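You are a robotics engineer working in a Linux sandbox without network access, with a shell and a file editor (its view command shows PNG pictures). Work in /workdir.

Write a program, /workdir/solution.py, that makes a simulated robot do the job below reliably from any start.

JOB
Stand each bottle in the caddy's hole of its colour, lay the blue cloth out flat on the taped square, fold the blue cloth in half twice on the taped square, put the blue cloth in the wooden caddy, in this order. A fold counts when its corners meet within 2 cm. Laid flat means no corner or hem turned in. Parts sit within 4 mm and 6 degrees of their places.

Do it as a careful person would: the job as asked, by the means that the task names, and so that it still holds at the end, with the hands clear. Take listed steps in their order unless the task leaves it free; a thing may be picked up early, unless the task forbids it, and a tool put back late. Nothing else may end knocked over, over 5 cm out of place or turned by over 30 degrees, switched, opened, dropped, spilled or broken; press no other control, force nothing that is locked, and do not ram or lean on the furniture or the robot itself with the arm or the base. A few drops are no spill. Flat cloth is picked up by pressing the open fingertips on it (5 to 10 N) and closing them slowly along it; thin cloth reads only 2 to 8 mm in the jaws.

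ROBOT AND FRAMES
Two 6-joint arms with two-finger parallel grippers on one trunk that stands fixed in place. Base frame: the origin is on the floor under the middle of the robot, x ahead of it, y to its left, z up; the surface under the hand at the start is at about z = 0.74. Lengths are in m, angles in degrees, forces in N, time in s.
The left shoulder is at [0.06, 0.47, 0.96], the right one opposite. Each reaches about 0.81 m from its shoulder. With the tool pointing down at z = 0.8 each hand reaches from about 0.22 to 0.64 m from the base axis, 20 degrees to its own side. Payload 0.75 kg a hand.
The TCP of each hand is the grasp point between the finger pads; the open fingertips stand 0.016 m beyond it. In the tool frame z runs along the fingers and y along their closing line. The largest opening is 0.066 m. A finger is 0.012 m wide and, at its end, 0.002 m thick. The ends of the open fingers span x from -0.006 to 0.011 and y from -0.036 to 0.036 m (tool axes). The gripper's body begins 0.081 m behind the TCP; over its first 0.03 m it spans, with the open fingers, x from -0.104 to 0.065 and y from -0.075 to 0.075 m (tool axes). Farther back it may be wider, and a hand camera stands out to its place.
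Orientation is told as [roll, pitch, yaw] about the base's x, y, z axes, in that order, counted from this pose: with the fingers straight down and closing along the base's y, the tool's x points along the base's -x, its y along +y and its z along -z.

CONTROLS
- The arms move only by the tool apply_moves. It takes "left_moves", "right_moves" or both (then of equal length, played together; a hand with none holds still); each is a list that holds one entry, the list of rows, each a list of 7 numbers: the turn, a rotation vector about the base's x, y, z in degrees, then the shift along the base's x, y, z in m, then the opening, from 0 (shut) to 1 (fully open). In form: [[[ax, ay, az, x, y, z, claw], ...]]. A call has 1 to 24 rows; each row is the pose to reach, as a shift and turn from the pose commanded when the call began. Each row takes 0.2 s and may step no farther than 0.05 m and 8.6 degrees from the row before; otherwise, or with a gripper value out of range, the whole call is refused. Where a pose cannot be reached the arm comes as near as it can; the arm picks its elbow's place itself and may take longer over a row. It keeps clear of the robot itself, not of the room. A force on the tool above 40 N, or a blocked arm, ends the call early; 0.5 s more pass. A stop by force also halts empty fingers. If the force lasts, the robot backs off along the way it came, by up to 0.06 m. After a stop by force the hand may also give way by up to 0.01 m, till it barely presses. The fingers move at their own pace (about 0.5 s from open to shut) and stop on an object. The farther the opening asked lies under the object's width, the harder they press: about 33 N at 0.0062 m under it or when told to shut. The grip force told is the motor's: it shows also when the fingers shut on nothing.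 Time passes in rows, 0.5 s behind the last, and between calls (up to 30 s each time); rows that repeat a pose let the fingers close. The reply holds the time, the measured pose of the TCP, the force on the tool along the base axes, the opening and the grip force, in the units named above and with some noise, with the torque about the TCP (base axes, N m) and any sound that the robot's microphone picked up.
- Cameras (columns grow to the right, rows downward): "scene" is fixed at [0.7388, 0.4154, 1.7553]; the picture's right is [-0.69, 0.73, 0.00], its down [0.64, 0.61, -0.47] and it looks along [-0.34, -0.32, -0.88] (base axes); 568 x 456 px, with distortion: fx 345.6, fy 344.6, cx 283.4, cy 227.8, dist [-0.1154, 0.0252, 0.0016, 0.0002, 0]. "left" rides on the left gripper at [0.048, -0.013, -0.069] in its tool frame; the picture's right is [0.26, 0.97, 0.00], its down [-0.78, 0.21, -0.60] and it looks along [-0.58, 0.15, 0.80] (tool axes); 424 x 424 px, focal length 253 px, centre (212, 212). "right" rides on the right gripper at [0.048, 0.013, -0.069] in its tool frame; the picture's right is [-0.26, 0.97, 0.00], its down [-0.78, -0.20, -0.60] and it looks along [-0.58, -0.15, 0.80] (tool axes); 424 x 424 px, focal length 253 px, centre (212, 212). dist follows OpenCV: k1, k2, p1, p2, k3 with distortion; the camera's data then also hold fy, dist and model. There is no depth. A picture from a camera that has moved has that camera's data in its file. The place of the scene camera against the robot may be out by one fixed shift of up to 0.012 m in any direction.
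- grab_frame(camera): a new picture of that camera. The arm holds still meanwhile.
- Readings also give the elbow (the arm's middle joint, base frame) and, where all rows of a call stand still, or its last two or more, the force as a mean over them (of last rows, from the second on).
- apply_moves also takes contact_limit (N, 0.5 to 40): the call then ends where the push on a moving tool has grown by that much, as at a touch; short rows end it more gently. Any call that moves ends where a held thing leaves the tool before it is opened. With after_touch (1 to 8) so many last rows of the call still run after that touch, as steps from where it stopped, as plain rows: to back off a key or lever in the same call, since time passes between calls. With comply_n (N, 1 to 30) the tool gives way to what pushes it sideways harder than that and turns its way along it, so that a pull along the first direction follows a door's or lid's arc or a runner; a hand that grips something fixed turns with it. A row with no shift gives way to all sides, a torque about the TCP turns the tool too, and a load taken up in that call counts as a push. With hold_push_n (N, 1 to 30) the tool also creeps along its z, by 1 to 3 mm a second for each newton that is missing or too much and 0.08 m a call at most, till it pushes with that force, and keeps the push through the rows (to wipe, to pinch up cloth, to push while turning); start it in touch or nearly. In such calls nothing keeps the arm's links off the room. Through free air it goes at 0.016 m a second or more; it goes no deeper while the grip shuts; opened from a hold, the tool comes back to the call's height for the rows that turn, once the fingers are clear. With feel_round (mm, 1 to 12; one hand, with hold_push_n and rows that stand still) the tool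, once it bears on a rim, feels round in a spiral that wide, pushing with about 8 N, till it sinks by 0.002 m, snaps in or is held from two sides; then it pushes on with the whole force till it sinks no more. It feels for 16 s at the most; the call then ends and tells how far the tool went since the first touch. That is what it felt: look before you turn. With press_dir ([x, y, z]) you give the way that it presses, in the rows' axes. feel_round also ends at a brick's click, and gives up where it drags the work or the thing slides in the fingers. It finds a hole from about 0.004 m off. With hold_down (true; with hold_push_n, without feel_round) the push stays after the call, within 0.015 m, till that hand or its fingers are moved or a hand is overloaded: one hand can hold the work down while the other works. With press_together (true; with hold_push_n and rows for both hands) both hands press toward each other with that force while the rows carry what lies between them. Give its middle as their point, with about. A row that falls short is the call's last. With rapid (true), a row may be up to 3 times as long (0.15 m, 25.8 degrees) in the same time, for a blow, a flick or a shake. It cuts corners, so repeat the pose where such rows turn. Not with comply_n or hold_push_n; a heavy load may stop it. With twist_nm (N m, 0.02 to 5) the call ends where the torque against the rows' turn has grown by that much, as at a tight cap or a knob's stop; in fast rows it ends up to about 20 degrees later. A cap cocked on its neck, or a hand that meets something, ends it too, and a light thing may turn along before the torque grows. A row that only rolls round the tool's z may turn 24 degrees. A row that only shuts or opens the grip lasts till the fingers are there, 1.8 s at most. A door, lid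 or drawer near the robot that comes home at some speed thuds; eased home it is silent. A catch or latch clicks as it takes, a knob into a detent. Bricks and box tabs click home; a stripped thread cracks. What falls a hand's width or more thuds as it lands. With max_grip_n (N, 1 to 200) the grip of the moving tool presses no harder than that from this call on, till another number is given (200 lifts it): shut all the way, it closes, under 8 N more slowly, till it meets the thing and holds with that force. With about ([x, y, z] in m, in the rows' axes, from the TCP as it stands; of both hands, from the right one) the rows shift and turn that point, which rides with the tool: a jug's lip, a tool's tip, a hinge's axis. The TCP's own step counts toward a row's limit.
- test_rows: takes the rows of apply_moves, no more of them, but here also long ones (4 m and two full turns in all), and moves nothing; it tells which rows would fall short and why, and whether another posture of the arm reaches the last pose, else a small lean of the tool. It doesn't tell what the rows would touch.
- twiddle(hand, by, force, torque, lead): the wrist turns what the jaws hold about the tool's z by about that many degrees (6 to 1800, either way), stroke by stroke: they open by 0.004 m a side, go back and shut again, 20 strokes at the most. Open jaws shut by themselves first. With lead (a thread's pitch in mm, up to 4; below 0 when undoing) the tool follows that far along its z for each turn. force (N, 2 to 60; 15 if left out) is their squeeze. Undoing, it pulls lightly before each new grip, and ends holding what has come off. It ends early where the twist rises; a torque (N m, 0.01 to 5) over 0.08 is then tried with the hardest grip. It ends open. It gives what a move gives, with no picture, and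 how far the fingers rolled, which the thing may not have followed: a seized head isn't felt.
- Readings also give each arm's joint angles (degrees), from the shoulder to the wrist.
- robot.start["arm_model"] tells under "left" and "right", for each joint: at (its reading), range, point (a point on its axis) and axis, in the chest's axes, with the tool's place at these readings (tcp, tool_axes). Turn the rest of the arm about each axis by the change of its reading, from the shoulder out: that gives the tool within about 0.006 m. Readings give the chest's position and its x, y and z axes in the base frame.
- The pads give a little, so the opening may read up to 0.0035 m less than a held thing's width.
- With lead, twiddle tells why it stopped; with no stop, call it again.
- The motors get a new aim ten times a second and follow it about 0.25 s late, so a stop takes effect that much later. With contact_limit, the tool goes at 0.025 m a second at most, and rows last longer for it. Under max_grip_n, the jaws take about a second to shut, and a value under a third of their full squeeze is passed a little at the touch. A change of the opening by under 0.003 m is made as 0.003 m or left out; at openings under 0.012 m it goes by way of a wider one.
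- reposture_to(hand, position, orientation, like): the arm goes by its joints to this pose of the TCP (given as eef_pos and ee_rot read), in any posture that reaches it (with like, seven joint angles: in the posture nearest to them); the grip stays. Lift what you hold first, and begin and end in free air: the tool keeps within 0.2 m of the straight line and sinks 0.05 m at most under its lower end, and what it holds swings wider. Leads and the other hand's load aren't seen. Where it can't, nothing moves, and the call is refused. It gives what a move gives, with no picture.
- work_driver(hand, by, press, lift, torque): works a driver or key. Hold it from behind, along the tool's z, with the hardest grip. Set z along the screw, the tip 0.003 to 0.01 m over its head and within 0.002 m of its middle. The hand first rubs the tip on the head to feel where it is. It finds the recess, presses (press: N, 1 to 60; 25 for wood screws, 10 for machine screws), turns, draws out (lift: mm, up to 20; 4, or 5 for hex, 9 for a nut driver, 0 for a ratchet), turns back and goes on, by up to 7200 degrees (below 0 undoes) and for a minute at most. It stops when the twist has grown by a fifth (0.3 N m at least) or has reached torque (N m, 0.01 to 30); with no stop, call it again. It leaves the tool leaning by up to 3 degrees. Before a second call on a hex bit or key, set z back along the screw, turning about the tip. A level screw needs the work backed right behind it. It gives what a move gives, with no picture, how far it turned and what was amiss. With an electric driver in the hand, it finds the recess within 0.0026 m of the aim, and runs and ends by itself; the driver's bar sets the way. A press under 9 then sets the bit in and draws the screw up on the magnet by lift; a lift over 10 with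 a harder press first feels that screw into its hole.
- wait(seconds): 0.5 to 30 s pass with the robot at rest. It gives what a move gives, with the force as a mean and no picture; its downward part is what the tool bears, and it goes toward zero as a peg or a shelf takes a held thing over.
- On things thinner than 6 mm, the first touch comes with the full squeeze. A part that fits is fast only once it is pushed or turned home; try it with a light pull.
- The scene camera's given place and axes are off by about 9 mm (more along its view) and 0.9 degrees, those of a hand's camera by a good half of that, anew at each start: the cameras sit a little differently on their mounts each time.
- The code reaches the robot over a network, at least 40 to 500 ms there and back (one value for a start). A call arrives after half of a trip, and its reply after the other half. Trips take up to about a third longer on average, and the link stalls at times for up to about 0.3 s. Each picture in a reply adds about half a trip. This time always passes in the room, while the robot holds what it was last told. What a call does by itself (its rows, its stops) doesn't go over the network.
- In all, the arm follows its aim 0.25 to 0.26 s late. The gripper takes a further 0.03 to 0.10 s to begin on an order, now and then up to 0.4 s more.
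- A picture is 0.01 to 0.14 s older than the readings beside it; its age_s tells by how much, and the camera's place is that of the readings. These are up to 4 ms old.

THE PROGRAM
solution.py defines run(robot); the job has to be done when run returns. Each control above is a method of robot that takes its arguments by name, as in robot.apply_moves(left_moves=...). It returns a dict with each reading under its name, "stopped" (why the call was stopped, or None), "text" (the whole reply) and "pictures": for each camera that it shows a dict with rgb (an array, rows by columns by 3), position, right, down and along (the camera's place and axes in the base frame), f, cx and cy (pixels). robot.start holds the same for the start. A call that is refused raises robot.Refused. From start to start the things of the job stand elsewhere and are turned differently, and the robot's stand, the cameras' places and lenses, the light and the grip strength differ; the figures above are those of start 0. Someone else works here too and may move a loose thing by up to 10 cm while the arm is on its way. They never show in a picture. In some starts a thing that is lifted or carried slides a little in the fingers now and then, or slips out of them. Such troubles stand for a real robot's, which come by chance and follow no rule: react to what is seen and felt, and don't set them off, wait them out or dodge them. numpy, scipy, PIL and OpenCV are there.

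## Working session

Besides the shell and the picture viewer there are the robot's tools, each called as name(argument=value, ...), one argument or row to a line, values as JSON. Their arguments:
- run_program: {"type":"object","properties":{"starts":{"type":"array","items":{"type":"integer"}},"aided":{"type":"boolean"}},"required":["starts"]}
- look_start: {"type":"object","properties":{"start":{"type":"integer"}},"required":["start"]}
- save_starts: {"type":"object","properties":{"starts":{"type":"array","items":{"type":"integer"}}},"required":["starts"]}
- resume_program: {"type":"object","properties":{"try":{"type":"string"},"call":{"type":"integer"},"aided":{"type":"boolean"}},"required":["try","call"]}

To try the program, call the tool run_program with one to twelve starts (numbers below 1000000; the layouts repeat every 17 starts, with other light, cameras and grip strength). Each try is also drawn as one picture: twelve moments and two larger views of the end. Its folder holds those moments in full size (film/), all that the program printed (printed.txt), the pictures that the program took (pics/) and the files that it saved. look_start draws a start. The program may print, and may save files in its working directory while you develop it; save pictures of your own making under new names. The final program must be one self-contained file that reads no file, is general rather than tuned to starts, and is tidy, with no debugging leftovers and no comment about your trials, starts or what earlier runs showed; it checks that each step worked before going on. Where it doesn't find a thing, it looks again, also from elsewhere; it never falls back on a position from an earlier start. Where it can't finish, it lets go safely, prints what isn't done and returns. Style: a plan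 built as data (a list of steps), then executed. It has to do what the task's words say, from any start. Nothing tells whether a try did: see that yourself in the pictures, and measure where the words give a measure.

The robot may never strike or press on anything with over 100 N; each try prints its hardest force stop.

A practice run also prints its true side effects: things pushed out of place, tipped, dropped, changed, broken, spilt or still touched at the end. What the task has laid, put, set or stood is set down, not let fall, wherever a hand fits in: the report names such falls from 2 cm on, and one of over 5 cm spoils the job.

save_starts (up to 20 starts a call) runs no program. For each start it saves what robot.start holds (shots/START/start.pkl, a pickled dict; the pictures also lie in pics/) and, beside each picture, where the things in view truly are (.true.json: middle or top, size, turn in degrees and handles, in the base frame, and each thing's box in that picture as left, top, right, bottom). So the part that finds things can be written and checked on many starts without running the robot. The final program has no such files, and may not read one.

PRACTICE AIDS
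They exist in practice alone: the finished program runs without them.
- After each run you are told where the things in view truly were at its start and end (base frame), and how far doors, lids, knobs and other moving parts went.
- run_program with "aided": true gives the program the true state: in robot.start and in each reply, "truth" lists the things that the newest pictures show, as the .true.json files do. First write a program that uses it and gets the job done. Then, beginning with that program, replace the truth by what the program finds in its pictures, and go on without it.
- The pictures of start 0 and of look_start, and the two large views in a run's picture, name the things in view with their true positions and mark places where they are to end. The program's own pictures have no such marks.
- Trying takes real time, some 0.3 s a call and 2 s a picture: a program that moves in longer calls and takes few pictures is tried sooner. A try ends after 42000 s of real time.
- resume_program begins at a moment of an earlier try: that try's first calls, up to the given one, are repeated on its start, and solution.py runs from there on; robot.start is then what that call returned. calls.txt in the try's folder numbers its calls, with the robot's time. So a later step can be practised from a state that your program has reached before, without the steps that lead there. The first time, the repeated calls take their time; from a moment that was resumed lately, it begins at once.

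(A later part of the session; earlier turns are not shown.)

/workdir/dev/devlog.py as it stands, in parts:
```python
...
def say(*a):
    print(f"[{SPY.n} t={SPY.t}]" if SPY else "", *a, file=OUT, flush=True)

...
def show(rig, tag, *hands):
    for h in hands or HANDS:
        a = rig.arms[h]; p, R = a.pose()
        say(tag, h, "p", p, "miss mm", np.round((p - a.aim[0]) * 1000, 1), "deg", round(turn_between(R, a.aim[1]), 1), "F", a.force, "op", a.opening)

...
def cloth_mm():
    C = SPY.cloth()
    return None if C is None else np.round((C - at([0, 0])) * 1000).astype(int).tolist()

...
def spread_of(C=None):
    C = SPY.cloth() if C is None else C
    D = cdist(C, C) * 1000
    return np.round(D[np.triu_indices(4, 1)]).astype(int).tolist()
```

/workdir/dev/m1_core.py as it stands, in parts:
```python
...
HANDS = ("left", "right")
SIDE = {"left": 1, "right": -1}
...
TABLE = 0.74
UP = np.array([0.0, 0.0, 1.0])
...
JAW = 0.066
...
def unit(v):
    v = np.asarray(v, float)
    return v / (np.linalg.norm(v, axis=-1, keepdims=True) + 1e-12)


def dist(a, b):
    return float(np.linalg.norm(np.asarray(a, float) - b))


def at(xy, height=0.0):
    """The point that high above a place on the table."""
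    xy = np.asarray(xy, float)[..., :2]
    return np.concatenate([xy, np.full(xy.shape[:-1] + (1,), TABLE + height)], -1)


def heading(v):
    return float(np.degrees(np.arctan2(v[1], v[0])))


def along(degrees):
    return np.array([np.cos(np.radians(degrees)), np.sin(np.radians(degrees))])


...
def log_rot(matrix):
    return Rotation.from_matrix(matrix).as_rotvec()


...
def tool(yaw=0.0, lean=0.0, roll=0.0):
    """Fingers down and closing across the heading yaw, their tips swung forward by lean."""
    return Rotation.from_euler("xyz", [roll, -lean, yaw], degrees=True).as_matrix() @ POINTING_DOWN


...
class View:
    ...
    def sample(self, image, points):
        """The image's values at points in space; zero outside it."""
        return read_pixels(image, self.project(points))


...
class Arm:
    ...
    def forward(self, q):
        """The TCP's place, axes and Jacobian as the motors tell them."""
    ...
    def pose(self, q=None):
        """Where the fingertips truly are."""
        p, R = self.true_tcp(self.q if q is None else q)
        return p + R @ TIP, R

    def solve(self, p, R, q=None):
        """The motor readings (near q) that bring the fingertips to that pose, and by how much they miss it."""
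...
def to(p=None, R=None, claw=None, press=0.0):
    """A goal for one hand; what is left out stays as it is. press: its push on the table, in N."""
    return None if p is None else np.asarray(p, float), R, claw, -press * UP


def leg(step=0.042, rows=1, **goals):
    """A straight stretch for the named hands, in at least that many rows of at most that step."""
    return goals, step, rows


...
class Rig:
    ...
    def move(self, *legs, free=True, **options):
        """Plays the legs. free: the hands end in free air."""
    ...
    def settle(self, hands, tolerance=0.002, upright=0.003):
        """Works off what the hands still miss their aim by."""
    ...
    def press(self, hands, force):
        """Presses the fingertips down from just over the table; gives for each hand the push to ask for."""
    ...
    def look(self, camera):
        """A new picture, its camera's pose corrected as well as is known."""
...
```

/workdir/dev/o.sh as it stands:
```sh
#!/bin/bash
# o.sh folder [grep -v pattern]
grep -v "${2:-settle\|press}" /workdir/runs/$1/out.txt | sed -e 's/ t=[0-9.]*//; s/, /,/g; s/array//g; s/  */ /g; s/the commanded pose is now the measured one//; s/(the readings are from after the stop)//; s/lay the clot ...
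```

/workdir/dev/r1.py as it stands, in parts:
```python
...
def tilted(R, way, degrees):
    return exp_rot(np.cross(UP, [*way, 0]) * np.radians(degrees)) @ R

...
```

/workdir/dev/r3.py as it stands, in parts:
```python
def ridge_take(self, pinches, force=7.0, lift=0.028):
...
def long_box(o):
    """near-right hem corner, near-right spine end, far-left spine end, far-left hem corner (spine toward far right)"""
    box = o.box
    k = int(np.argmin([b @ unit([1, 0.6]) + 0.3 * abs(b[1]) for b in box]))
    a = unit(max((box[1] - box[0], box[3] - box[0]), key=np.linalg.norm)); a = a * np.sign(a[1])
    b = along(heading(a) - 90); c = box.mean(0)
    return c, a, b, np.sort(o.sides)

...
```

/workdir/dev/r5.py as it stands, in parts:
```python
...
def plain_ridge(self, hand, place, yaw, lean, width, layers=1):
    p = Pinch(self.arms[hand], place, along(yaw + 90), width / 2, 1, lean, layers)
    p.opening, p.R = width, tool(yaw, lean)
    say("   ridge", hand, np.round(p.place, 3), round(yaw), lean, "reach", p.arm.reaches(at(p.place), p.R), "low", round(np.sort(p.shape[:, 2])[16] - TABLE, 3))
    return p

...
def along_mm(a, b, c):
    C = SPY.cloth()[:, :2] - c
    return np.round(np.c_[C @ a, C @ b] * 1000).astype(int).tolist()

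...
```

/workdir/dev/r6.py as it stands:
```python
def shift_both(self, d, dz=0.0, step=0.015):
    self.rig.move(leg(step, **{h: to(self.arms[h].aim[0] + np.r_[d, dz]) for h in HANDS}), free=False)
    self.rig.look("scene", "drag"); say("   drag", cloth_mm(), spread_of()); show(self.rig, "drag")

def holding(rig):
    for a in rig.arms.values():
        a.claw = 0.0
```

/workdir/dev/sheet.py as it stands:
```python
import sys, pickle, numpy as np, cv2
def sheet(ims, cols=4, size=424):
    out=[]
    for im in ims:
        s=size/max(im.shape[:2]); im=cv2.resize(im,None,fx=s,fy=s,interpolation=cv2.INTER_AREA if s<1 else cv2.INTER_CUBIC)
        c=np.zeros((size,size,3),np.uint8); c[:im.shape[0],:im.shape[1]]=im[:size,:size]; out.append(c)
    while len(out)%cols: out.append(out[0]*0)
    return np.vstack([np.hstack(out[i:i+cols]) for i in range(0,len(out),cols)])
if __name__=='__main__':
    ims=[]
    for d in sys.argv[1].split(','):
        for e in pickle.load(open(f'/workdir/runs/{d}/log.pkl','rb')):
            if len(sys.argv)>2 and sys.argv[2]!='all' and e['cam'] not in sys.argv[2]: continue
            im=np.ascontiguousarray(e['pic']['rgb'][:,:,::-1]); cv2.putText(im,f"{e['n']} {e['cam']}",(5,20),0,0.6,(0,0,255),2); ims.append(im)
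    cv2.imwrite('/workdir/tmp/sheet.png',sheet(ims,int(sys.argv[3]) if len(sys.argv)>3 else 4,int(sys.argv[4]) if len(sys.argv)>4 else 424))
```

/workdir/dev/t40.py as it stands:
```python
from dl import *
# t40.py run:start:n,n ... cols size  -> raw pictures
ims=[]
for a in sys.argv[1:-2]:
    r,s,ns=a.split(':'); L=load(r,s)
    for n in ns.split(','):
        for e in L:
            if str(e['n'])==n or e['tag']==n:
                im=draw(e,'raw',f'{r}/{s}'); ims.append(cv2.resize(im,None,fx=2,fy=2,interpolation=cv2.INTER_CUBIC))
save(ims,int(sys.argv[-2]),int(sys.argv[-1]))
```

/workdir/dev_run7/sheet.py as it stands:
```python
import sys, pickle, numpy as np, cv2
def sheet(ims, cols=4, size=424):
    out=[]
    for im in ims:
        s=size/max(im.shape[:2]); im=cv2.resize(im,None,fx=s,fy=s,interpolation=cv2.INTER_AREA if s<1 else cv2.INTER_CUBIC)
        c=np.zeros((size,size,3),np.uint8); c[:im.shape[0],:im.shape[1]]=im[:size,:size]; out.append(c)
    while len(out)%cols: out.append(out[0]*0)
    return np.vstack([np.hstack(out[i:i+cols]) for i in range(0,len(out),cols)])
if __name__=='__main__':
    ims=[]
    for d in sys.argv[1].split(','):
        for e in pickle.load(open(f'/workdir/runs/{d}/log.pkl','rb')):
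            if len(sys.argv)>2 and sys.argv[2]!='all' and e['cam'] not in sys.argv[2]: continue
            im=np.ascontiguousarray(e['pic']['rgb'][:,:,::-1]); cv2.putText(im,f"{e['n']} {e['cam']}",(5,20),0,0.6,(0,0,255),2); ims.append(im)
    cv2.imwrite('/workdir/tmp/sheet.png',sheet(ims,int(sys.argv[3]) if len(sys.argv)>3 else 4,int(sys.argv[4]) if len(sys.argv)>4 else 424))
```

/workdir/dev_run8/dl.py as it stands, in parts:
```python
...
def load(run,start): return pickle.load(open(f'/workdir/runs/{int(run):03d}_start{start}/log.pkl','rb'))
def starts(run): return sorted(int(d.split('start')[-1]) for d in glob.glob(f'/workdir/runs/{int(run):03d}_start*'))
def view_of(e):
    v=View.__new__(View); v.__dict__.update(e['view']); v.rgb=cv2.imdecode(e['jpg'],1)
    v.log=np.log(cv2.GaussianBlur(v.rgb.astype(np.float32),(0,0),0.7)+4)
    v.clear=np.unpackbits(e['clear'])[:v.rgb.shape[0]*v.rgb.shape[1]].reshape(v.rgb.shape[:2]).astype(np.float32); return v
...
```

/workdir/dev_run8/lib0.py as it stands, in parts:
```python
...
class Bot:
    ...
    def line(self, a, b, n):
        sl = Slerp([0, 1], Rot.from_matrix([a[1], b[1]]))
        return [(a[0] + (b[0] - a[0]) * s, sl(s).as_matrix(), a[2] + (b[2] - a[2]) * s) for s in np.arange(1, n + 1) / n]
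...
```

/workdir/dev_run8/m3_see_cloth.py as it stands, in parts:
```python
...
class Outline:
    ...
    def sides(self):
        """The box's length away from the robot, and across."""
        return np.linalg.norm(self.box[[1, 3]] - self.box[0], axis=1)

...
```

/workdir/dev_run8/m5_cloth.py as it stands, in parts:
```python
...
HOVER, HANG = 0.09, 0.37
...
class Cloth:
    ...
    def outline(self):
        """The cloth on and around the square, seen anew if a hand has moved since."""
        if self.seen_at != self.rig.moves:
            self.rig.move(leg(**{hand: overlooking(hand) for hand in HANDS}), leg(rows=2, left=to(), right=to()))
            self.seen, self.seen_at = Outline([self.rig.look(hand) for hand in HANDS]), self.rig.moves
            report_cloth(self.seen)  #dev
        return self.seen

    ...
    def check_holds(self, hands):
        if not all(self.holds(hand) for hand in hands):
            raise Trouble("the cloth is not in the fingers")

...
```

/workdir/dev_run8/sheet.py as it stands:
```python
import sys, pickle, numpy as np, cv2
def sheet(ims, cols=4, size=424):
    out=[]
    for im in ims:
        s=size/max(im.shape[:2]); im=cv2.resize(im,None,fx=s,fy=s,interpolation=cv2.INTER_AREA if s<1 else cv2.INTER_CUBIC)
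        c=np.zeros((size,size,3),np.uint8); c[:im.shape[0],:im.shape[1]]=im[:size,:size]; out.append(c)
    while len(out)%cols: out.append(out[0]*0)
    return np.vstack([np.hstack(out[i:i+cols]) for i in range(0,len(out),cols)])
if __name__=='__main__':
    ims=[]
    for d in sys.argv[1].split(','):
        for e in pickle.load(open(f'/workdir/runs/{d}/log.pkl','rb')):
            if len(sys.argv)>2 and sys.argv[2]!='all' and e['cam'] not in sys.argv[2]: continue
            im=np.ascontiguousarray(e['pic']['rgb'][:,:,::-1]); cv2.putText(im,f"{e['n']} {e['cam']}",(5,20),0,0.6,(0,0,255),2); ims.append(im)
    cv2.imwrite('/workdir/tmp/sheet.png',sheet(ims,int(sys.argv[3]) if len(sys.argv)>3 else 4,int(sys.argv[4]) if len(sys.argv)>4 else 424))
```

```bash
cd /workdir; dev/o.sh 022_start12
```

```text
[0] JOB 06:28:46 rig,bottles,cloth = resumed(robot,"008_start12",176) ; holding(rig); shift_both(cloth,[-0.03,0],0.004); shift_both(cloth,[-0.03,0]); shift_both(cloth,[0,0.04]); shift_both(cloth,[-0.02,0.04])
[3] drag [[16,-70,1],[20,-69,1],[15,-66,4],[-11,-44,8]] [4,5,38,7,40,34]
[3] drag left p [-0.0951 0.0479 0.7488] miss mm [-4.7 3.2 -9.5] deg 1.2 F [ 4.9 -8.5 -5.5] op 0.0019
[3] drag right p [-0.0952 -0.0415 0.7478] miss mm [-4.8 0.9 -7.8] deg 0.6 F [ 4.2 9.8 -2.9] op 0.0034
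[5] drag [[-14,-68,1],[-9,-67,1],[-15,-64,4],[-40,-42,8]] [5,5,37,7,40,34]
[5] drag left p [-0.1246 0.0475 0.7501] miss mm [-4.2 2.8 -8.2] deg 0.7 F [ 4.6 -10.4 -5.1] op 0.0019
[5] drag right p [-0.1261 -0.0403 0.7488] miss mm [-5.7 2.1 -6.8] deg 7.5 F [ 5.4 11.8 -1.2] op 0.0034
[7] drag [[-16,-33,1],[-12,-31,1],[-18,-28,4],[-43,-8,8]] [4,6,37,7,39,32]
[7] drag left p [-0.1247 0.0847 0.7508] miss mm [-4.3 -0. -7.5] deg 0.8 F [ 2.7 -10. -4.8] op 0.0019
[7] drag right p [-0.1264 -0.0025 0.7488] miss mm [-5.9 -0. -6.9] deg 3.2 F [-1.4 -2.9 4.2] op 0.0034
[8] ["left hand out of reach,approached as far as the arm can: row 3 (row 3: the arm would meet the robot's body; short by 0.009 m and 0.0 degrees)"]
[9] drag [[-34,1,1],[-30,2,1],[-35,6,4],[-60,26,8]] [4,6,37,7,39,32]
[9] drag left p [-0.1395 0.1202 0.7503] miss mm [ 0.9 -4.5 -8. ] deg 1.1 F [ 2.4 -7.4 -4.7] op 0.0019
[9] drag right p [-0.1438 0.0348 0.7474] miss mm [-3.4 -2.7 -8.3] deg 3.4 F [-2.1 -7.3 3.7] op 0.0034
[9] real seconds 79
```

```bash
cd /workdir/dev; cat >> r6.py <<'EOF'

def closeup(self, hand, place, yaw, tag="close", lean=35, back=0.035, h=0.022):
    p = at(np.array(place) - back * along(yaw), h)
    self.rig.move(leg(**{hand: to(p + 0.06 * UP, tool(yaw, lean), 1.0)}), leg(0.02, **{hand: to(p)}), leg(**{hand: to()}))
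    self.rig.look(hand, tag)
    self.rig.move(leg(**{hand: to(p + 0.06 * UP)}))

def dab(self, hand, place, yaw, lean=10, claw=0.05, force=7):
    rig = self.rig
    rig.move(leg(**{hand: to(at(place, 0.06), tool(yaw, lean), claw)}), leg(0.02, **{hand: to(at(place, 0.02))}))
    rig.settle([hand], 0.002)
    rig.move(leg(0.006, **{hand: to(at(place, 0.002))}), free=False)
    rig.press([hand], force); rig.look(hand, "dab"); say("   pressed", cloth_mm())
    rig.move(leg(0.02, **{hand: to(at(place, 0.05), claw=1.0)})); rig.look(hand, "dabbed"); say("   dabbed", cloth_mm())
EOF
python3 build.py r1.py r2.py r3.py r4.py r5.py r6.py rq.py; ./q.sh 12 008_start12 176 'rig.move(leg(left=resting("left")))
C3=np.array([0.104,-0.147])
closeup(cloth,"right",C3,90); closeup(cloth,"right",C3,45)
dab(cloth,"right",C3+[-0.007,0.009],45)
closeup(cloth,"right",C3,90); closeup(cloth,"right",C3,45)
rig.move(leg(right=resting("right")))
C2=np.array([0.133,0.114])
closeup(cloth,"left",C2,-90); closeup(cloth,"left",[-0.117,0.149],-90)'
```

```text
['m1_core.py', 'm2_see_bottles.py', 'm3_see_cloth.py', 'm4_bottles.py', 'm5_cloth.py', 'm6_plan.py', 'devlog.py', 'r1.py', 'r2.py', 'r3.py', 'r4.py', 'r5.py', 'r6.py', 'rq.py'] 2445 lines
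```

resume_program(
  try="008_start12",
  call=176,
  aided=true,
)

```text
start 12: the program ran to its end; ended at 287 s after 30 calls; force stops 0; side effects: none; picture: runs/023_start12/film.png
truly, at the start (base frame, m): white squeeze bottle middle [0.323, -0.564, 0.794], turned -179.0 degrees; violet squeeze bottle middle [0.273, -0.246, 0.794], turned -94.0 degrees; teal squeeze bottle middle [0.274, -0.399, 0.794], turned -169.0 degrees; black squeeze bottle middle [0.286, -0.313, 0.794], turned 179.0 degrees; blue cloth middle [0.593, 0.301, 0.752], its own corners [[0.635, 0.321, 0.741], [0.625, 0.212, 0.741], [0.561, 0.204, 0.746], [0.503, 0.41, 0.741]], 47% lying open; taped square top [0.432, 0.0, 0.74], turned -90.0 degrees; wooden caddy top [0.475, -0.35, 0.745], turned -90.0 degrees; wooden caddy middle [0.447, -0.35, 0.756], turned -90.0 degrees; yellow t-shirt middle [0.367, 0.338, 0.762], its own corners (two of the hem, then the upper outer ends) [[0.344, 0.389, 0.743], [0.373, 0.334, 0.742], [0.305, 0.306, 0.741], [0.482, 0.382, 0.741]], the middle of its top edge [0.402, 0.293, 0.742], 22% lying open; folded yellow t-shirt middle [0.755, -0.113, 0.771], turned -89.0 degrees; folded yellow t-shirt middle [0.753, -0.11, 0.75], turned -91.0 degrees
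truly, at the end (base frame, m): white squeeze bottle middle [0.363, -0.266, 0.799], turned -106.0 degrees; violet squeeze bottle middle [0.363, -0.323, 0.799], turned -64.0 degrees; teal squeeze bottle middle [0.364, -0.379, 0.799], turned -140.0 degrees; black squeeze bottle middle [0.364, -0.434, 0.799], turned -178.0 degrees; blue cloth middle [0.424, -0.001, 0.742], its own corners [[0.282, -0.126, 0.741], [0.315, 0.149, 0.744], [0.565, 0.114, 0.741], [0.533, -0.147, 0.748]], 100% lying open; taped square top [0.432, 0.0, 0.74], turned -90.0 degrees; wooden caddy top [0.475, -0.35, 0.745], turned -90.0 degrees; yellow t-shirt middle [0.367, 0.338, 0.762], its own corners (two of the hem, then the upper outer ends) [[0.344, 0.389, 0.743], [0.373, 0.334, 0.742], [0.305, 0.306, 0.741], [0.482, 0.382, 0.741]], the middle of its top edge [0.402, 0.293, 0.742], 22% lying open; canvas post middle [0.342, 0.506, 0.766], turned 180.0 degrees; canvas post middle [0.392, 0.506, 0.766], turned 180.0 degrees; canvas post middle [0.442, 0.506, 0.766], turned 180.0 degrees; wooden caddy middle [0.447, -0.35, 0.756], turned -90.0 degrees; canvas post middle [0.492, 0.506, 0.766], turned 180.0 degrees; steel ball middle [0.342, 0.554, 0.76], turned 180.0 degrees; parts board middle [0.442, 0.53, 0.746], turned -90.0 degrees; steel ball middle [0.392, 0.554, 0.76], turned 180.0 degrees
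```

```bash
cd /workdir; dev/o.sh 023_start12; python3 dev/t40.py 23:12:close 3 480
```

```text
[0] JOB 06:31:21 rig,bottles,cloth = resumed(robot,"008_start12",176) ; rig.move(leg(left=resting("left"))) ; C3=np.([0.104,-0.147]) ; closeup(cloth,"right",C3,90); closeup(cloth,"right",C3,45) ; dab(cloth,"right",C3+[-0
[17] dabbed [[-150,-126,1],[-117,149,4],[133,114,1],[101,-147,8]]
[30] real seconds 97
```

View /workdir/tmp/sheet.png

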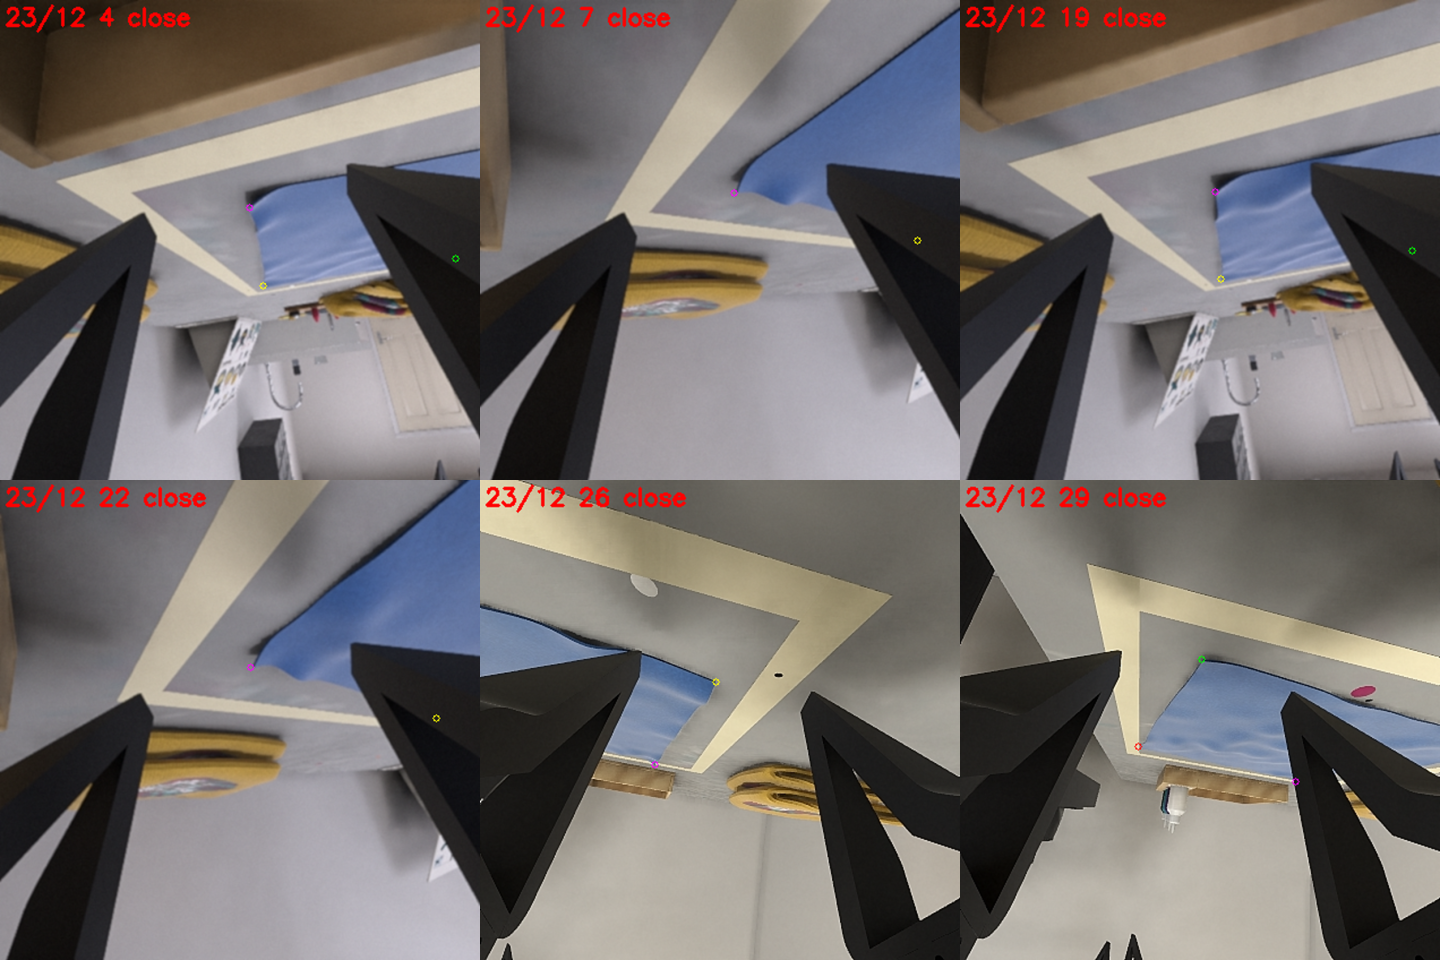

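```bash
cd /workdir; ls shots | tr '\n' ' '; echo; ls runs | cut -c1-3 | uniq -c | tr '\n' ' '; echo; grep -h -B3 "not in the fingers" runs/00[5-8]_start*/out.txt | grep -v "settle\|press" | grep -B1 MISHAP | grep -v "op 0.0\|MISHAP\|^--" | cut -c1-200 | head -20; cd dev; cat > t43.py <<'EOF'
from dl import *
ims=[]
seen=set()
for run in (8,7,6,5):
    for s in starts(run):
        if s%17 in seen: continue
        try: L=load(run,s)
        except Exception: continue
        es=[e for e in L if e['tag']=='surveyl']
        if not es: continue
        seen.add(s%17)
        v=view_of(es[0]); xs=np.arange(-0.14,-0.30,-0.001); ys=np.arange(0.2,-0.2,-0.001)
        im=np.ascontiguousarray(v.sample(v.rgb,at(np.stack(np.meshgrid(xs,ys,indexing='ij'),-1)))[...,::-1])
        for x in (-0.17,-0.2,-0.23): cv2.line(im,(0,int((-0.14-x)*1000)),(25,int((-0.14-x)*1000)),(0,0,255),1)
        cv2.putText(im,f"{s} ({s%17}) {es[0]['origin'][0]:.3f} base {es[0]['cal'][3][:2].round(3) if 'cal' in es[0] else ''}",(30,16),0,0.45,(0,0,255),1); ims.append(im)
while len(ims)%3: ims.append(ims[0]*0)
cv2.imwrite('/workdir/tmp/sheet.png',np.vstack([np.hstack(ims[i:i+3]) for i in range(0,len(ims),3)]))
EOF
python3 t43.py
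```

```text
0 1 10 11 12 13 14 15 16 2 3 4 5 6 7 8 9 
      1 002       3 003      12 004      12 005       8 006      12 007      12 008       1 009       1 010       1 011       1 012       1 013       1 014       1 015       1 016       1 017       1 018       1 019       1 020       1 021       1 022       1 023 
[289 t=516.0]    hold right op 2.3 corners at [220, 323, 247, 30]
[428 t=666.3]    hold right op 1.9 corners at [190, 38, 237, 23]
```

View /workdir/tmp/sheet.png

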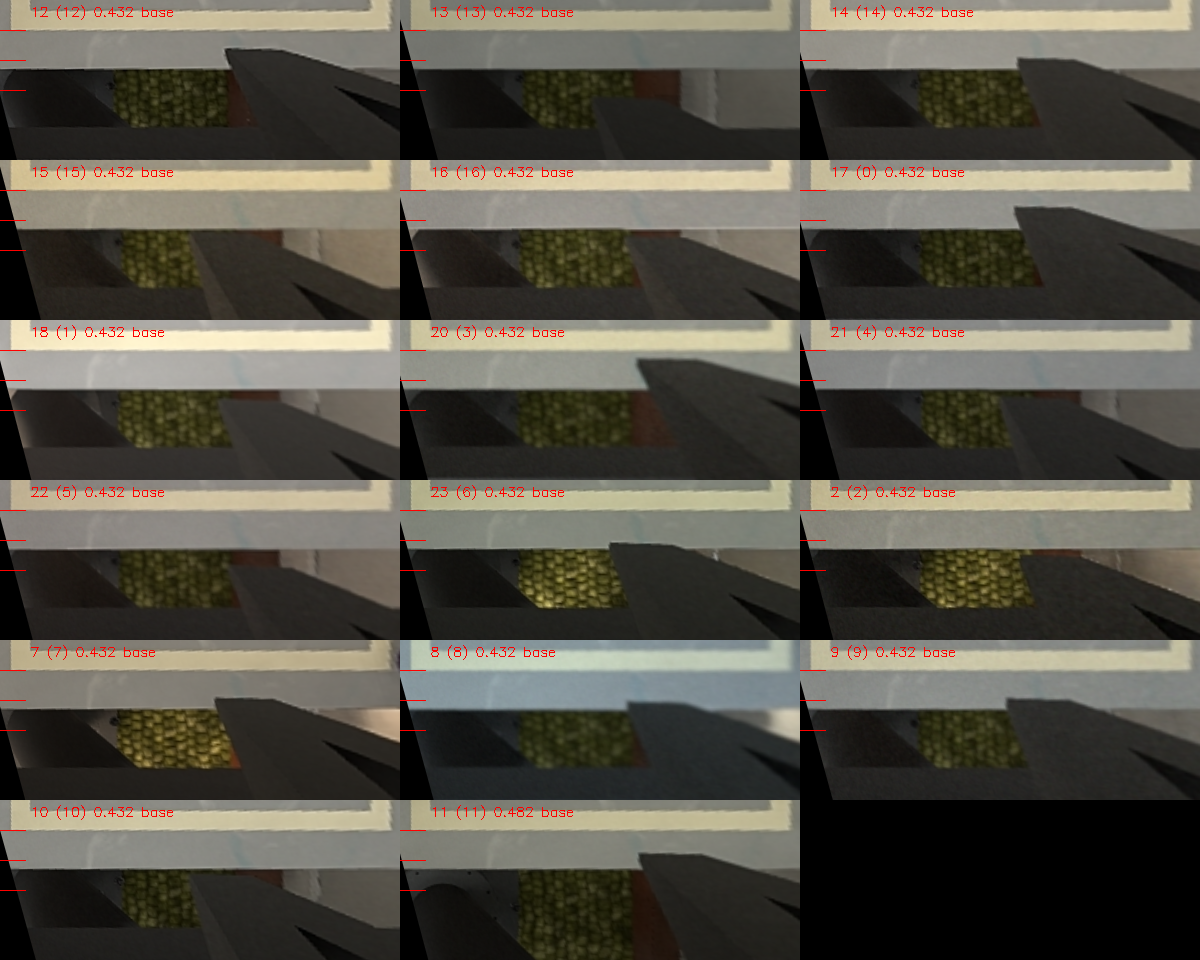

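```bash
cd /workdir/dev; cat > t44.py <<'EOF'
from dl import *
L=load(8,12); ims=[]
for e in L[:60]:
    if e['cam']=='scene' and len(ims)>0: continue
    v=view_of(e)
    if e['n']<6: continue
    xs=np.arange(-0.14,-0.40,-0.001); ys=np.arange(0.2,-0.2,-0.001)
    P=at(np.stack(np.meshgrid(xs,ys,indexing='ij'),-1))
    if v.sample(v.clear,P[100:160,100:300]).mean()<0.5: continue
    im=np.ascontiguousarray(v.sample(v.rgb,P)[...,::-1]); im=np.clip(im*1.6,0,255).astype(np.uint8)
    for x in (-0.17,-0.2,-0.23,-0.26,-0.29,-0.32,-0.35): cv2.line(im,(0,int((-0.14-x)*1000)),(25,int((-0.14-x)*1000)),(0,0,255),1)
    cv2.putText(im,f"{e['n']} {e['cam']} {(v.p-[0,0,TABLE]).round(3)}",(30,16),0,0.5,(0,0,255),1); ims.append(im)
    if len(ims)==6: break
while len(ims)%3: ims.append(ims[0]*0)
cv2.imwrite('/workdir/tmp/sheet.png',np.vstack([np.hstack(ims[i:i+3]) for i in range(0,len(ims),3)]))
EOF
python3 t44.py; cat >> r6.py <<'EOF'

def probe(rig, hand, p, R):
    arm = rig.arms[hand]
    q = arm.solve(np.array(p), R)[0]
    P, Rr = arm.forward(q)[:2]; p0, R0 = arm.told
    r = rig.robot.robot.test_rows(**{hand + "_moves": [[[*np.degrees(log_rot(Rr @ R0.T)).tolist(), *(P - p0).tolist(), 0.0]]]})
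    return r["text"]
EOF
python3 build.py r1.py r2.py r3.py r4.py r5.py r6.py rq.py; ./q.sh 12 008_start12 176 'rig.move(leg(left=to(at([-0.1,0.12],0.14),tool(-90,16)),right=resting("right")))
import re
for y,lean in ((0.118,16),(0.045,30)):
  for tilt in (0,15,30):
    for h in (0.03,0.07,0.14,0.22):
        t=probe(rig,"left",at([-0.30,y],h),tilted(tool(-90,lean),AHEAD,tilt)); m=re.findall(r"short by ([0-9.]+) m",t)
        say(y,tilt,h,(round(-0.3+float(m[0]),3),"body" in t) if m else t[:100])
say(t)'
```

```text
['m1_core.py', 'm2_see_bottles.py', 'm3_see_cloth.py', 'm4_bottles.py', 'm5_cloth.py', 'm6_plan.py', 'devlog.py', 'r1.py', 'r2.py', 'r3.py', 'r4.py', 'r5.py', 'r6.py', 'rq.py'] 2452 lines
```

View /workdir/tmp/sheet.png

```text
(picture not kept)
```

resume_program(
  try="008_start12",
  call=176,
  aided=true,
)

```text
start 12: the program ran to its end; ended at 250 s after 26 calls; force stops 0; side effects: none; picture: runs/024_start12/film.png
truly, at the start (base frame, m): white squeeze bottle middle [0.323, -0.564, 0.794], turned -179.0 degrees; violet squeeze bottle middle [0.273, -0.246, 0.794], turned -94.0 degrees; teal squeeze bottle middle [0.274, -0.399, 0.794], turned -169.0 degrees; black squeeze bottle middle [0.286, -0.313, 0.794], turned 179.0 degrees; blue cloth middle [0.593, 0.301, 0.752], its own corners [[0.635, 0.321, 0.741], [0.625, 0.212, 0.741], [0.561, 0.204, 0.746], [0.503, 0.41, 0.741]], 47% lying open; taped square top [0.432, 0.0, 0.74], turned -90.0 degrees; wooden caddy top [0.475, -0.35, 0.745], turned -90.0 degrees; wooden caddy middle [0.447, -0.35, 0.756], turned -90.0 degrees; yellow t-shirt middle [0.367, 0.338, 0.762], its own corners (two of the hem, then the upper outer ends) [[0.344, 0.389, 0.743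], [0.373, 0.334, 0.742], [0.305, 0.306, 0.741], [0.482, 0.382, 0.741]], the middle of its top edge [0.402, 0.293, 0.742], 22% lying open; folded yellow t-shirt middle [0.755, -0.113, 0.771], turned -89.0 degrees; folded yellow t-shirt middle [0.753, -0.11, 0.75], turned -91.0 degrees
truly, at the end (base frame, m): white squeeze bottle middle [0.363, -0.266, 0.799], turned -106.0 degrees; violet squeeze bottle middle [0.363, -0.323, 0.799], turned -64.0 degrees; teal squeeze bottle middle [0.364, -0.379, 0.799], turned -140.0 degrees; black squeeze bottle middle [0.364, -0.434, 0.799], turned -178.0 degrees; blue cloth middle [0.424, -0.001, 0.741], its own corners [[0.282, -0.126, 0.741], [0.315, 0.149, 0.744], [0.565, 0.114, 0.741], [0.536, -0.147, 0.748]], 100% lying open; taped square top [0.432, 0.0, 0.74], turned -90.0 degrees; wooden caddy top [0.475, -0.35, 0.745], turned -90.0 degrees; yellow t-shirt middle [0.367, 0.338, 0.762], its own corners (two of the hem, then the upper outer ends) [[0.344, 0.389, 0.743], [0.373, 0.334, 0.742], [0.305, 0.306, 0.741], [0.482, 0.382, 0.741]], the middle of its top edge [0.402, 0.293, 0.742], 22% lying open; wooden caddy middle [0.447, -0.35, 0.756], turned -90.0 degrees; canvas post middle [0.342, 0.506, 0.766], turned 180.0 degrees; canvas post middle [0.392, 0.506, 0.766], turned 180.0 degrees; canvas post middle [0.442, 0.506, 0.766], turned 180.0 degrees; canvas post middle [0.492, 0.506, 0.766], turned 180.0 degrees
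```

```bash
cd /workdir; dev/o.sh 024_start12 | cut -c1-330
```

```text
[0] JOB 06:36:02 rig,bottles,cloth = resumed(robot,"008_start12",176) ; rig.move(leg(left=to(at([-0.1,0.12],0.14),tool(-90,16)),right=resting("right"))) ; import re ; for y,lean in ((0.118,16),(0.045,30)): ; for tilt in 
[2] 0.118 0 0.03 (-0.193,True)
[2] 0.118 0 0.07 (-0.219,True)
[2] 0.118 0 0.14 every row is in reach
[2] 0.118 0 0.22 every row is in reach
[2] 0.118 15 0.03 (-0.197,True)
[2] 0.118 15 0.07 (-0.229,True)
[2] 0.118 15 0.14 every row is in reach
[2] 0.118 15 0.22 every row is in reach
[2] 0.118 30 0.03 (-0.2,True)
[2] 0.118 30 0.07 (-0.24,True)
[2] 0.118 30 0.14 every row is in reach
[2] 0.118 30 0.22 every row is in reach
[2] 0.045 0 0.03 (-0.183,True)
[2] 0.045 0 0.07 (-0.212,True)
[2] 0.045 0 0.14 every row is in reach
[2] 0.045 0 0.22 every row is in reach
[2] 0.045 15 0.03 (-0.189,True)
[2] 0.045 15 0.07 (-0.221,True)
[2] 0.045 15 0.14 every row is in reach
[2] 0.045 15 0.22 every row is in reach
[2] 0.045 30 0.03 (-0.191,True)
[2] 0.045 30 0.07 (-0.233,True)
[2] 0.045 30 0.14 every row is in reach
[2] 0.045 30 0.22 every row is in reach
[2] every row is in reach
[2] real seconds 13
```

```bash
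cd /workdir/dev
cat > r7.py <<'EOF'
def draw_in(self, pinches, L, end, line_end=90, y0=0.0, tilt=25, gap=0.014, taut=0.004, floor=0.008, back=-0.243):
    rig = self.rig
    pl, pr = pinches
    middle, span, was = (pl.grip + pr.grip) / 2, dist(pl.grip, pr.grip) + taut, heading(pl.grip - pr.grip)
    def station(place, height, tilt=tilt, line=90, step=0.025):
        return leg(step, **{p.hand: to(at(place + SIDE[p.hand] * span / 2 * along(line), height), tilted(tool(p.yaw + line - was, p.lean), along(line - 90), tilt)) for p in pinches})
    start, high = np.array([back, y0]), max(0.14, L + 0.03)
    rig.move(station(middle, 0.6 * L, 0, was), station(middle, high, 0, was),
             *[station(middle + s * (start - middle), high, tilt * s, was + s * (90 - was)) for s in (0.25, 0.5, 0.75, 1)], station(start, high - 0.002), station(start, high - 0.004))
    rig.look("scene", "hang"); say("   hang", cloth_mm(), spread_of()); show(rig, "hang")
    self.check_holds(HANDS)
    rig.move(station([-0.24, y0], 0.105, step=0.015), station([-0.222, y0], 0.072, step=0.015), free=False)
    rig.look("scene", "low"); say("   low", cloth_mm(), spread_of())
    on = np.array([-0.21 + L - 0.008, y0])
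    rig.move(station([-0.19, y0], 0.045, step=0.015), station([-0.16, y0], 0.026, step=0.015), station(on, 0.02, step=0.015), free=False)
    rig.look("scene", "on"); say("   on", cloth_mm(), spread_of())
    rig.move(*[station(on + s * (end - on), 0.02, line=90 + s * (line_end - 90), step=0.018) for s in (0.25, 0.5, 0.75, 0.94)], station(end, floor, line=line_end, step=0.008), free=False)
    rig.look("scene", "set"); say("   set", cloth_mm(), spread_of()); show(rig, "set")
    P = {h: self.arms[h].aim[0] + 0.002 * UP for h in HANDS}
    out = {h: -self.arms[h].pose()[1][:, 2] for h in HANDS}
    rig.move(leg(rows=2, **{h: to(P[h], claw=gap / JAW) for h in HANDS}), leg(left=to(), right=to()), leg(0.012, **{h: to(P[h] + 0.035 * out[h]) for h in HANDS}), leg(0.03, **{h: to(P[h] + 0.05 * out[h] + 0.05 * UP, claw=1.0) for h in HANDS}), free=False)
    rig.look("left", "off"); say("   off", cloth_mm(), spread_of())

def fold1e(self, width=0.038, inset=0.02, theta=38, centre=(-0.032, -0.012), leans=(16, 16), **more):
    rig = self.rig
    o = self.outline(); nr, fr, fl, nl = o.box
    across = unit(nl + fl - nr - fr)
    pl = plain_ridge(self, "left", (nl + fl) / 2 - inset * across, heading(-across), leans[0], width)
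    pr = plain_ridge(self, "right", (nr + fr) / 2 + inset * across, heading(across), leans[1], width)
    rig.move(leg(**{p.hand: to(at(p.place, HOVER), p.R, 1.0) for p in (pl, pr)}), leg(left=to(), right=to()))
    [rig.look(h, "hover") for h in HANDS]
    ridge_take(self, [pl, pr])
    draw_in(self, [pl, pr], (o.sides[0] - width) / 2, np.array(centre) + along(-theta) * (o.sides[0] / 4 - width / 2 + 0.004), 90 - theta, -0.025, **more)

def fold2w(self, w1=0.04, d1=0.022, w2=0.04, d2=0.02, leans=(30, -22), force=7.0, end=(0.0, 0.0), **more):
    rig = self.rig
    o = self.outline(); c, a, b, (w, l) = long_box(o)
    say("   halved", along_mm(a, b, c))
    pl = plain_ridge(self, "left", c - b * (w / 2 - d1), heading(b), leans[0], w1, 2)
    pr = plain_ridge(self, "right", c + b * (w / 2 - d2), heading(b), leans[1], w2, 2)
    rig.move(leg(left=to(at(pl.place - 0.02 * b, HOVER), pl.R, 1.0), right=to(at(pr.place + 0.02 * b, HOVER), pr.R, 1.0)), leg(left=to(), right=to()))
    [rig.look(h, "hover") for h in HANDS]
    ridge_take(self, [pl, pr], force, lift=0.02)
    say("   second", along_mm(a, b, c))
    draw_in(self, [pl, pr], (l - w2) / 2, np.array(end), floor=0.011, **more)
EOF
python3 build.py r1.py r2.py r3.py r4.py r5.py r6.py r7.py rq.py; ./q.sh 12 008_start12 176 'fold1e(cloth); fold2w(cloth); cloth.outline(); say(spread_of())'
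```

```text
['m1_core.py', 'm2_see_bottles.py', 'm3_see_cloth.py', 'm4_bottles.py', 'm5_cloth.py', 'm6_plan.py', 'devlog.py', 'r1.py', 'r2.py', 'r3.py', 'r4.py', 'r5.py', 'r6.py', 'r7.py', 'rq.py'] 2499 lines
```

resume_program(
  try="008_start12",
  call=176,
  aided=true,
)

```text
start 12: the program ran to its end; ended at 300 s after 41 calls; force stops 0; side effects: kit towel is still touched; picture: runs/025_start12/film.png
truly, at the start (base frame, m): white squeeze bottle middle [0.323, -0.564, 0.794], turned -179.0 degrees; violet squeeze bottle middle [0.273, -0.246, 0.794], turned -94.0 degrees; teal squeeze bottle middle [0.274, -0.399, 0.794], turned -169.0 degrees; black squeeze bottle middle [0.286, -0.313, 0.794], turned 179.0 degrees; blue cloth middle [0.593, 0.301, 0.752], its own corners [[0.635, 0.321, 0.741], [0.625, 0.212, 0.741], [0.561, 0.204, 0.746], [0.503, 0.41, 0.741]], 47% lying open; taped square top [0.432, 0.0, 0.74], turned -90.0 degrees; wooden caddy top [0.475, -0.35, 0.745], turned -90.0 degrees; wooden caddy middle [0.447, -0.35, 0.756], turned -90.0 degrees; yellow t-shirt middle [0.367, 0.338, 0.762], its own corners (two of the hem, then the upper outer ends) [[0.344, 0.389, 0.743], [0.373, 0.334, 0.742], [0.305, 0.306, 0.741], [0.482, 0.382, 0.741]], the middle of its top edge [0.402, 0.293, 0.742], 22% lying open; folded yellow t-shirt middle [0.755, -0.113, 0.771], turned -89.0 degrees; folded yellow t-shirt middle [0.753, -0.11, 0.75], turned -91.0 degrees
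truly, at the end (base frame, m): white squeeze bottle middle [0.363, -0.266, 0.799], turned -106.0 degrees; violet squeeze bottle middle [0.363, -0.323, 0.799], turned -64.0 degrees; teal squeeze bottle middle [0.364, -0.379, 0.799], turned -140.0 degrees; black squeeze bottle middle [0.364, -0.434, 0.799], turned -178.0 degrees; blue cloth middle [0.217, 0.017, 0.79], its own corners [[0.18, 0.11, 0.797], [0.19, 0.058, 0.772], [0.331, 0.106, 0.741], [0.179, -0.075, 0.67]], 21% lying open; taped square top [0.432, 0.0, 0.74], turned -90.0 degrees; wooden caddy top [0.475, -0.35, 0.745], turned -90.0 degrees; yellow t-shirt middle [0.367, 0.338, 0.762], its own corners (two of the hem, then the upper outer ends) [[0.344, 0.389, 0.743], [0.373, 0.334, 0.742], [0.305, 0.306, 0.741], [0.482, 0.382, 0.741]], the middle of its top edge [0.402, 0.293, 0.742], 22% lying open; wooden caddy middle [0.447, -0.35, 0.756], turned -90.0 degrees
EXCEPTION
```

```bash
cd /workdir; dev/o.sh 025_start12 ; python3 dev/t40.py 25:12:low,off,surveyl 4 400
```

```text
[0] JOB 06:37:43 rig,bottles,cloth = resumed(robot,"008_start12",176) ; fold1e(cloth); fold2w(cloth); cloth.outline(); say(spread_of())
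[4] SURVEY open 1.0 [[-150,-126,1],[-117,149,4],[133,114,1],[104,-147,8]] area 0.97 [[256,274],-6,[3,7,11,5]]
[4] ridge left [0.006 0.114] -96 16 reach True low 0.034
[4] ridge right [-0.02 -0.119] 84 16 reach True low 0.034
[13] shut left off [-0.2 -0.5] slid [ 0.5 -0.7] F [-2. 1.4 11.2] 0.0022
[13] shut right off [0.7 0.2] slid [1.3 0. ] F [-2.8 -1.2 11.2] 0.0022
[15] hold left op 1.9 corners at [274,94,117,273]
[16] hold right op 2.2 corners at [113,273,273,107]
[18] hang [[-251,-154,31],[-257,105,46],[-240,113,31],[-246,-156,26]] [260,267,7,24,262,269]
[18] hang left p [-0.2406 0.0926 0.8822] miss mm [ 2.4 -0.9 6.2] deg 0.8 F [ 1.5 -2.6 3.1] op 0.0019
[18] hang right p [-0.2404 -0.1433 0.8792] miss mm [2.6 0.2 3.2] deg 0.7 F [2.1 3.1 2.4] op 0.0022
[20] low [[-232,-155,-35],[-245,104,-21],[-220,113,-37],[-221,-156,-40]] [260,268,12,31,262,269]
[22] on [[-220,-155,6],[-195,119,8],[-210,117,8],[-219,-154,-1]] [275,272,7,15,274,271]
[24] set [[-162,-76,6],[35,116,7],[18,126,8],[-162,-77,1]] [275,271,5,20,276,271]
[24] set left p [0.0778 0.0487 0.7473] miss mm [-1.9 -2.5 -0.7] deg 31.8 F [-4.3 2.3 2.4] op 0.0019
[24] set right p [-0.0676 -0.1356 0.7503] miss mm [-1.3 0. 2.3] deg 0.3 F [1. 0.6 2.6] op 0.0022
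[26] off [[-157,-77,6],[30,123,6],[12,132,8],[-157,-77,1]] [274,269,5,20,274,269]
[29] SURVEY open 0.5 [[-157,-77,6],[30,123,6],[12,132,8],[-157,-77,1]] area 0.47 [[126,274],-37,[5,4,11,12]]
[29] halved [[-136,-63],[137,-36],[133,-55],[-136,-63]]
[29] ridge left [-0.057 0.018] -37 30 reach True low 0.024
[29] ridge right [ 0.009 -0.034] -37 -22 reach False low 0.032
[36] shut left off [ 1.7 -1.5] slid [ 0.8 -0.1] F [-2.2 3.4 11.5] 0.0022
[36] shut right off [0.9 1.5] slid [1. 0.5] F [ 0.7 -0.9 10.4] 0.0
[38] hold left op 2.2 corners at [123,116,114,149]
[39] hold right op 0.0 corners at [153,161,166,159]
[39] second [[-121,-51],[112,-71],[106,-85],[-146,-21]]
[41] hang [[-252,110,57],[-243,58,32],[-101,106,1],[-253,-75,-70]] [58,161,224,153,168,247]
[41] hang left p [-0.2403 0.0412 0.8886] miss mm [ 2.7 -1.6 5.7] deg 0.8 F [ 0.3 -0.6 3. ] op 0.0022
[41] hang right p [-0.2413 -0.0428 0.8837] miss mm [1.7 0. 0.9] deg 1.4 F [3.3 5. 0.6] op 0.0
[41] Traceback (most recent call last):
 File "solution.py",line 1924,in run
 body(spy)
 ~~~~^^^^^
 File "solution.py",line 2498,in run
 exec(code,globals(),dict(robot=robot))
 ~~~~^^^^^^^^^^^^^^^^^^^^^^^^^^^^^^^^^^^^
 File "<string>",line 2,in <module>
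 File "solution.py",line 2484,in fold2w
 draw_in(self,[pl,pr],(l - w2) / 2,np.(end),floor=0.011,**more)
 ~~~~~~~^^^^^^^^^^^^^^^^^^^^^^^^^^^^^^^^^^^^^^^^^^^^^^^^^^^^^^^^^^^^^^^^^^
 File "solution.py",line 2450,in draw_in
 self.check_holds(HANDS)
 ~~~~~~~~~~~~~~~~^^^^^^^
 File "solution.py",line 1458,in check_holds
 raise Trouble("the cloth is not in the fingers")
<run_path>.Trouble: the cloth is not in the fingers

[41] real seconds 417
```

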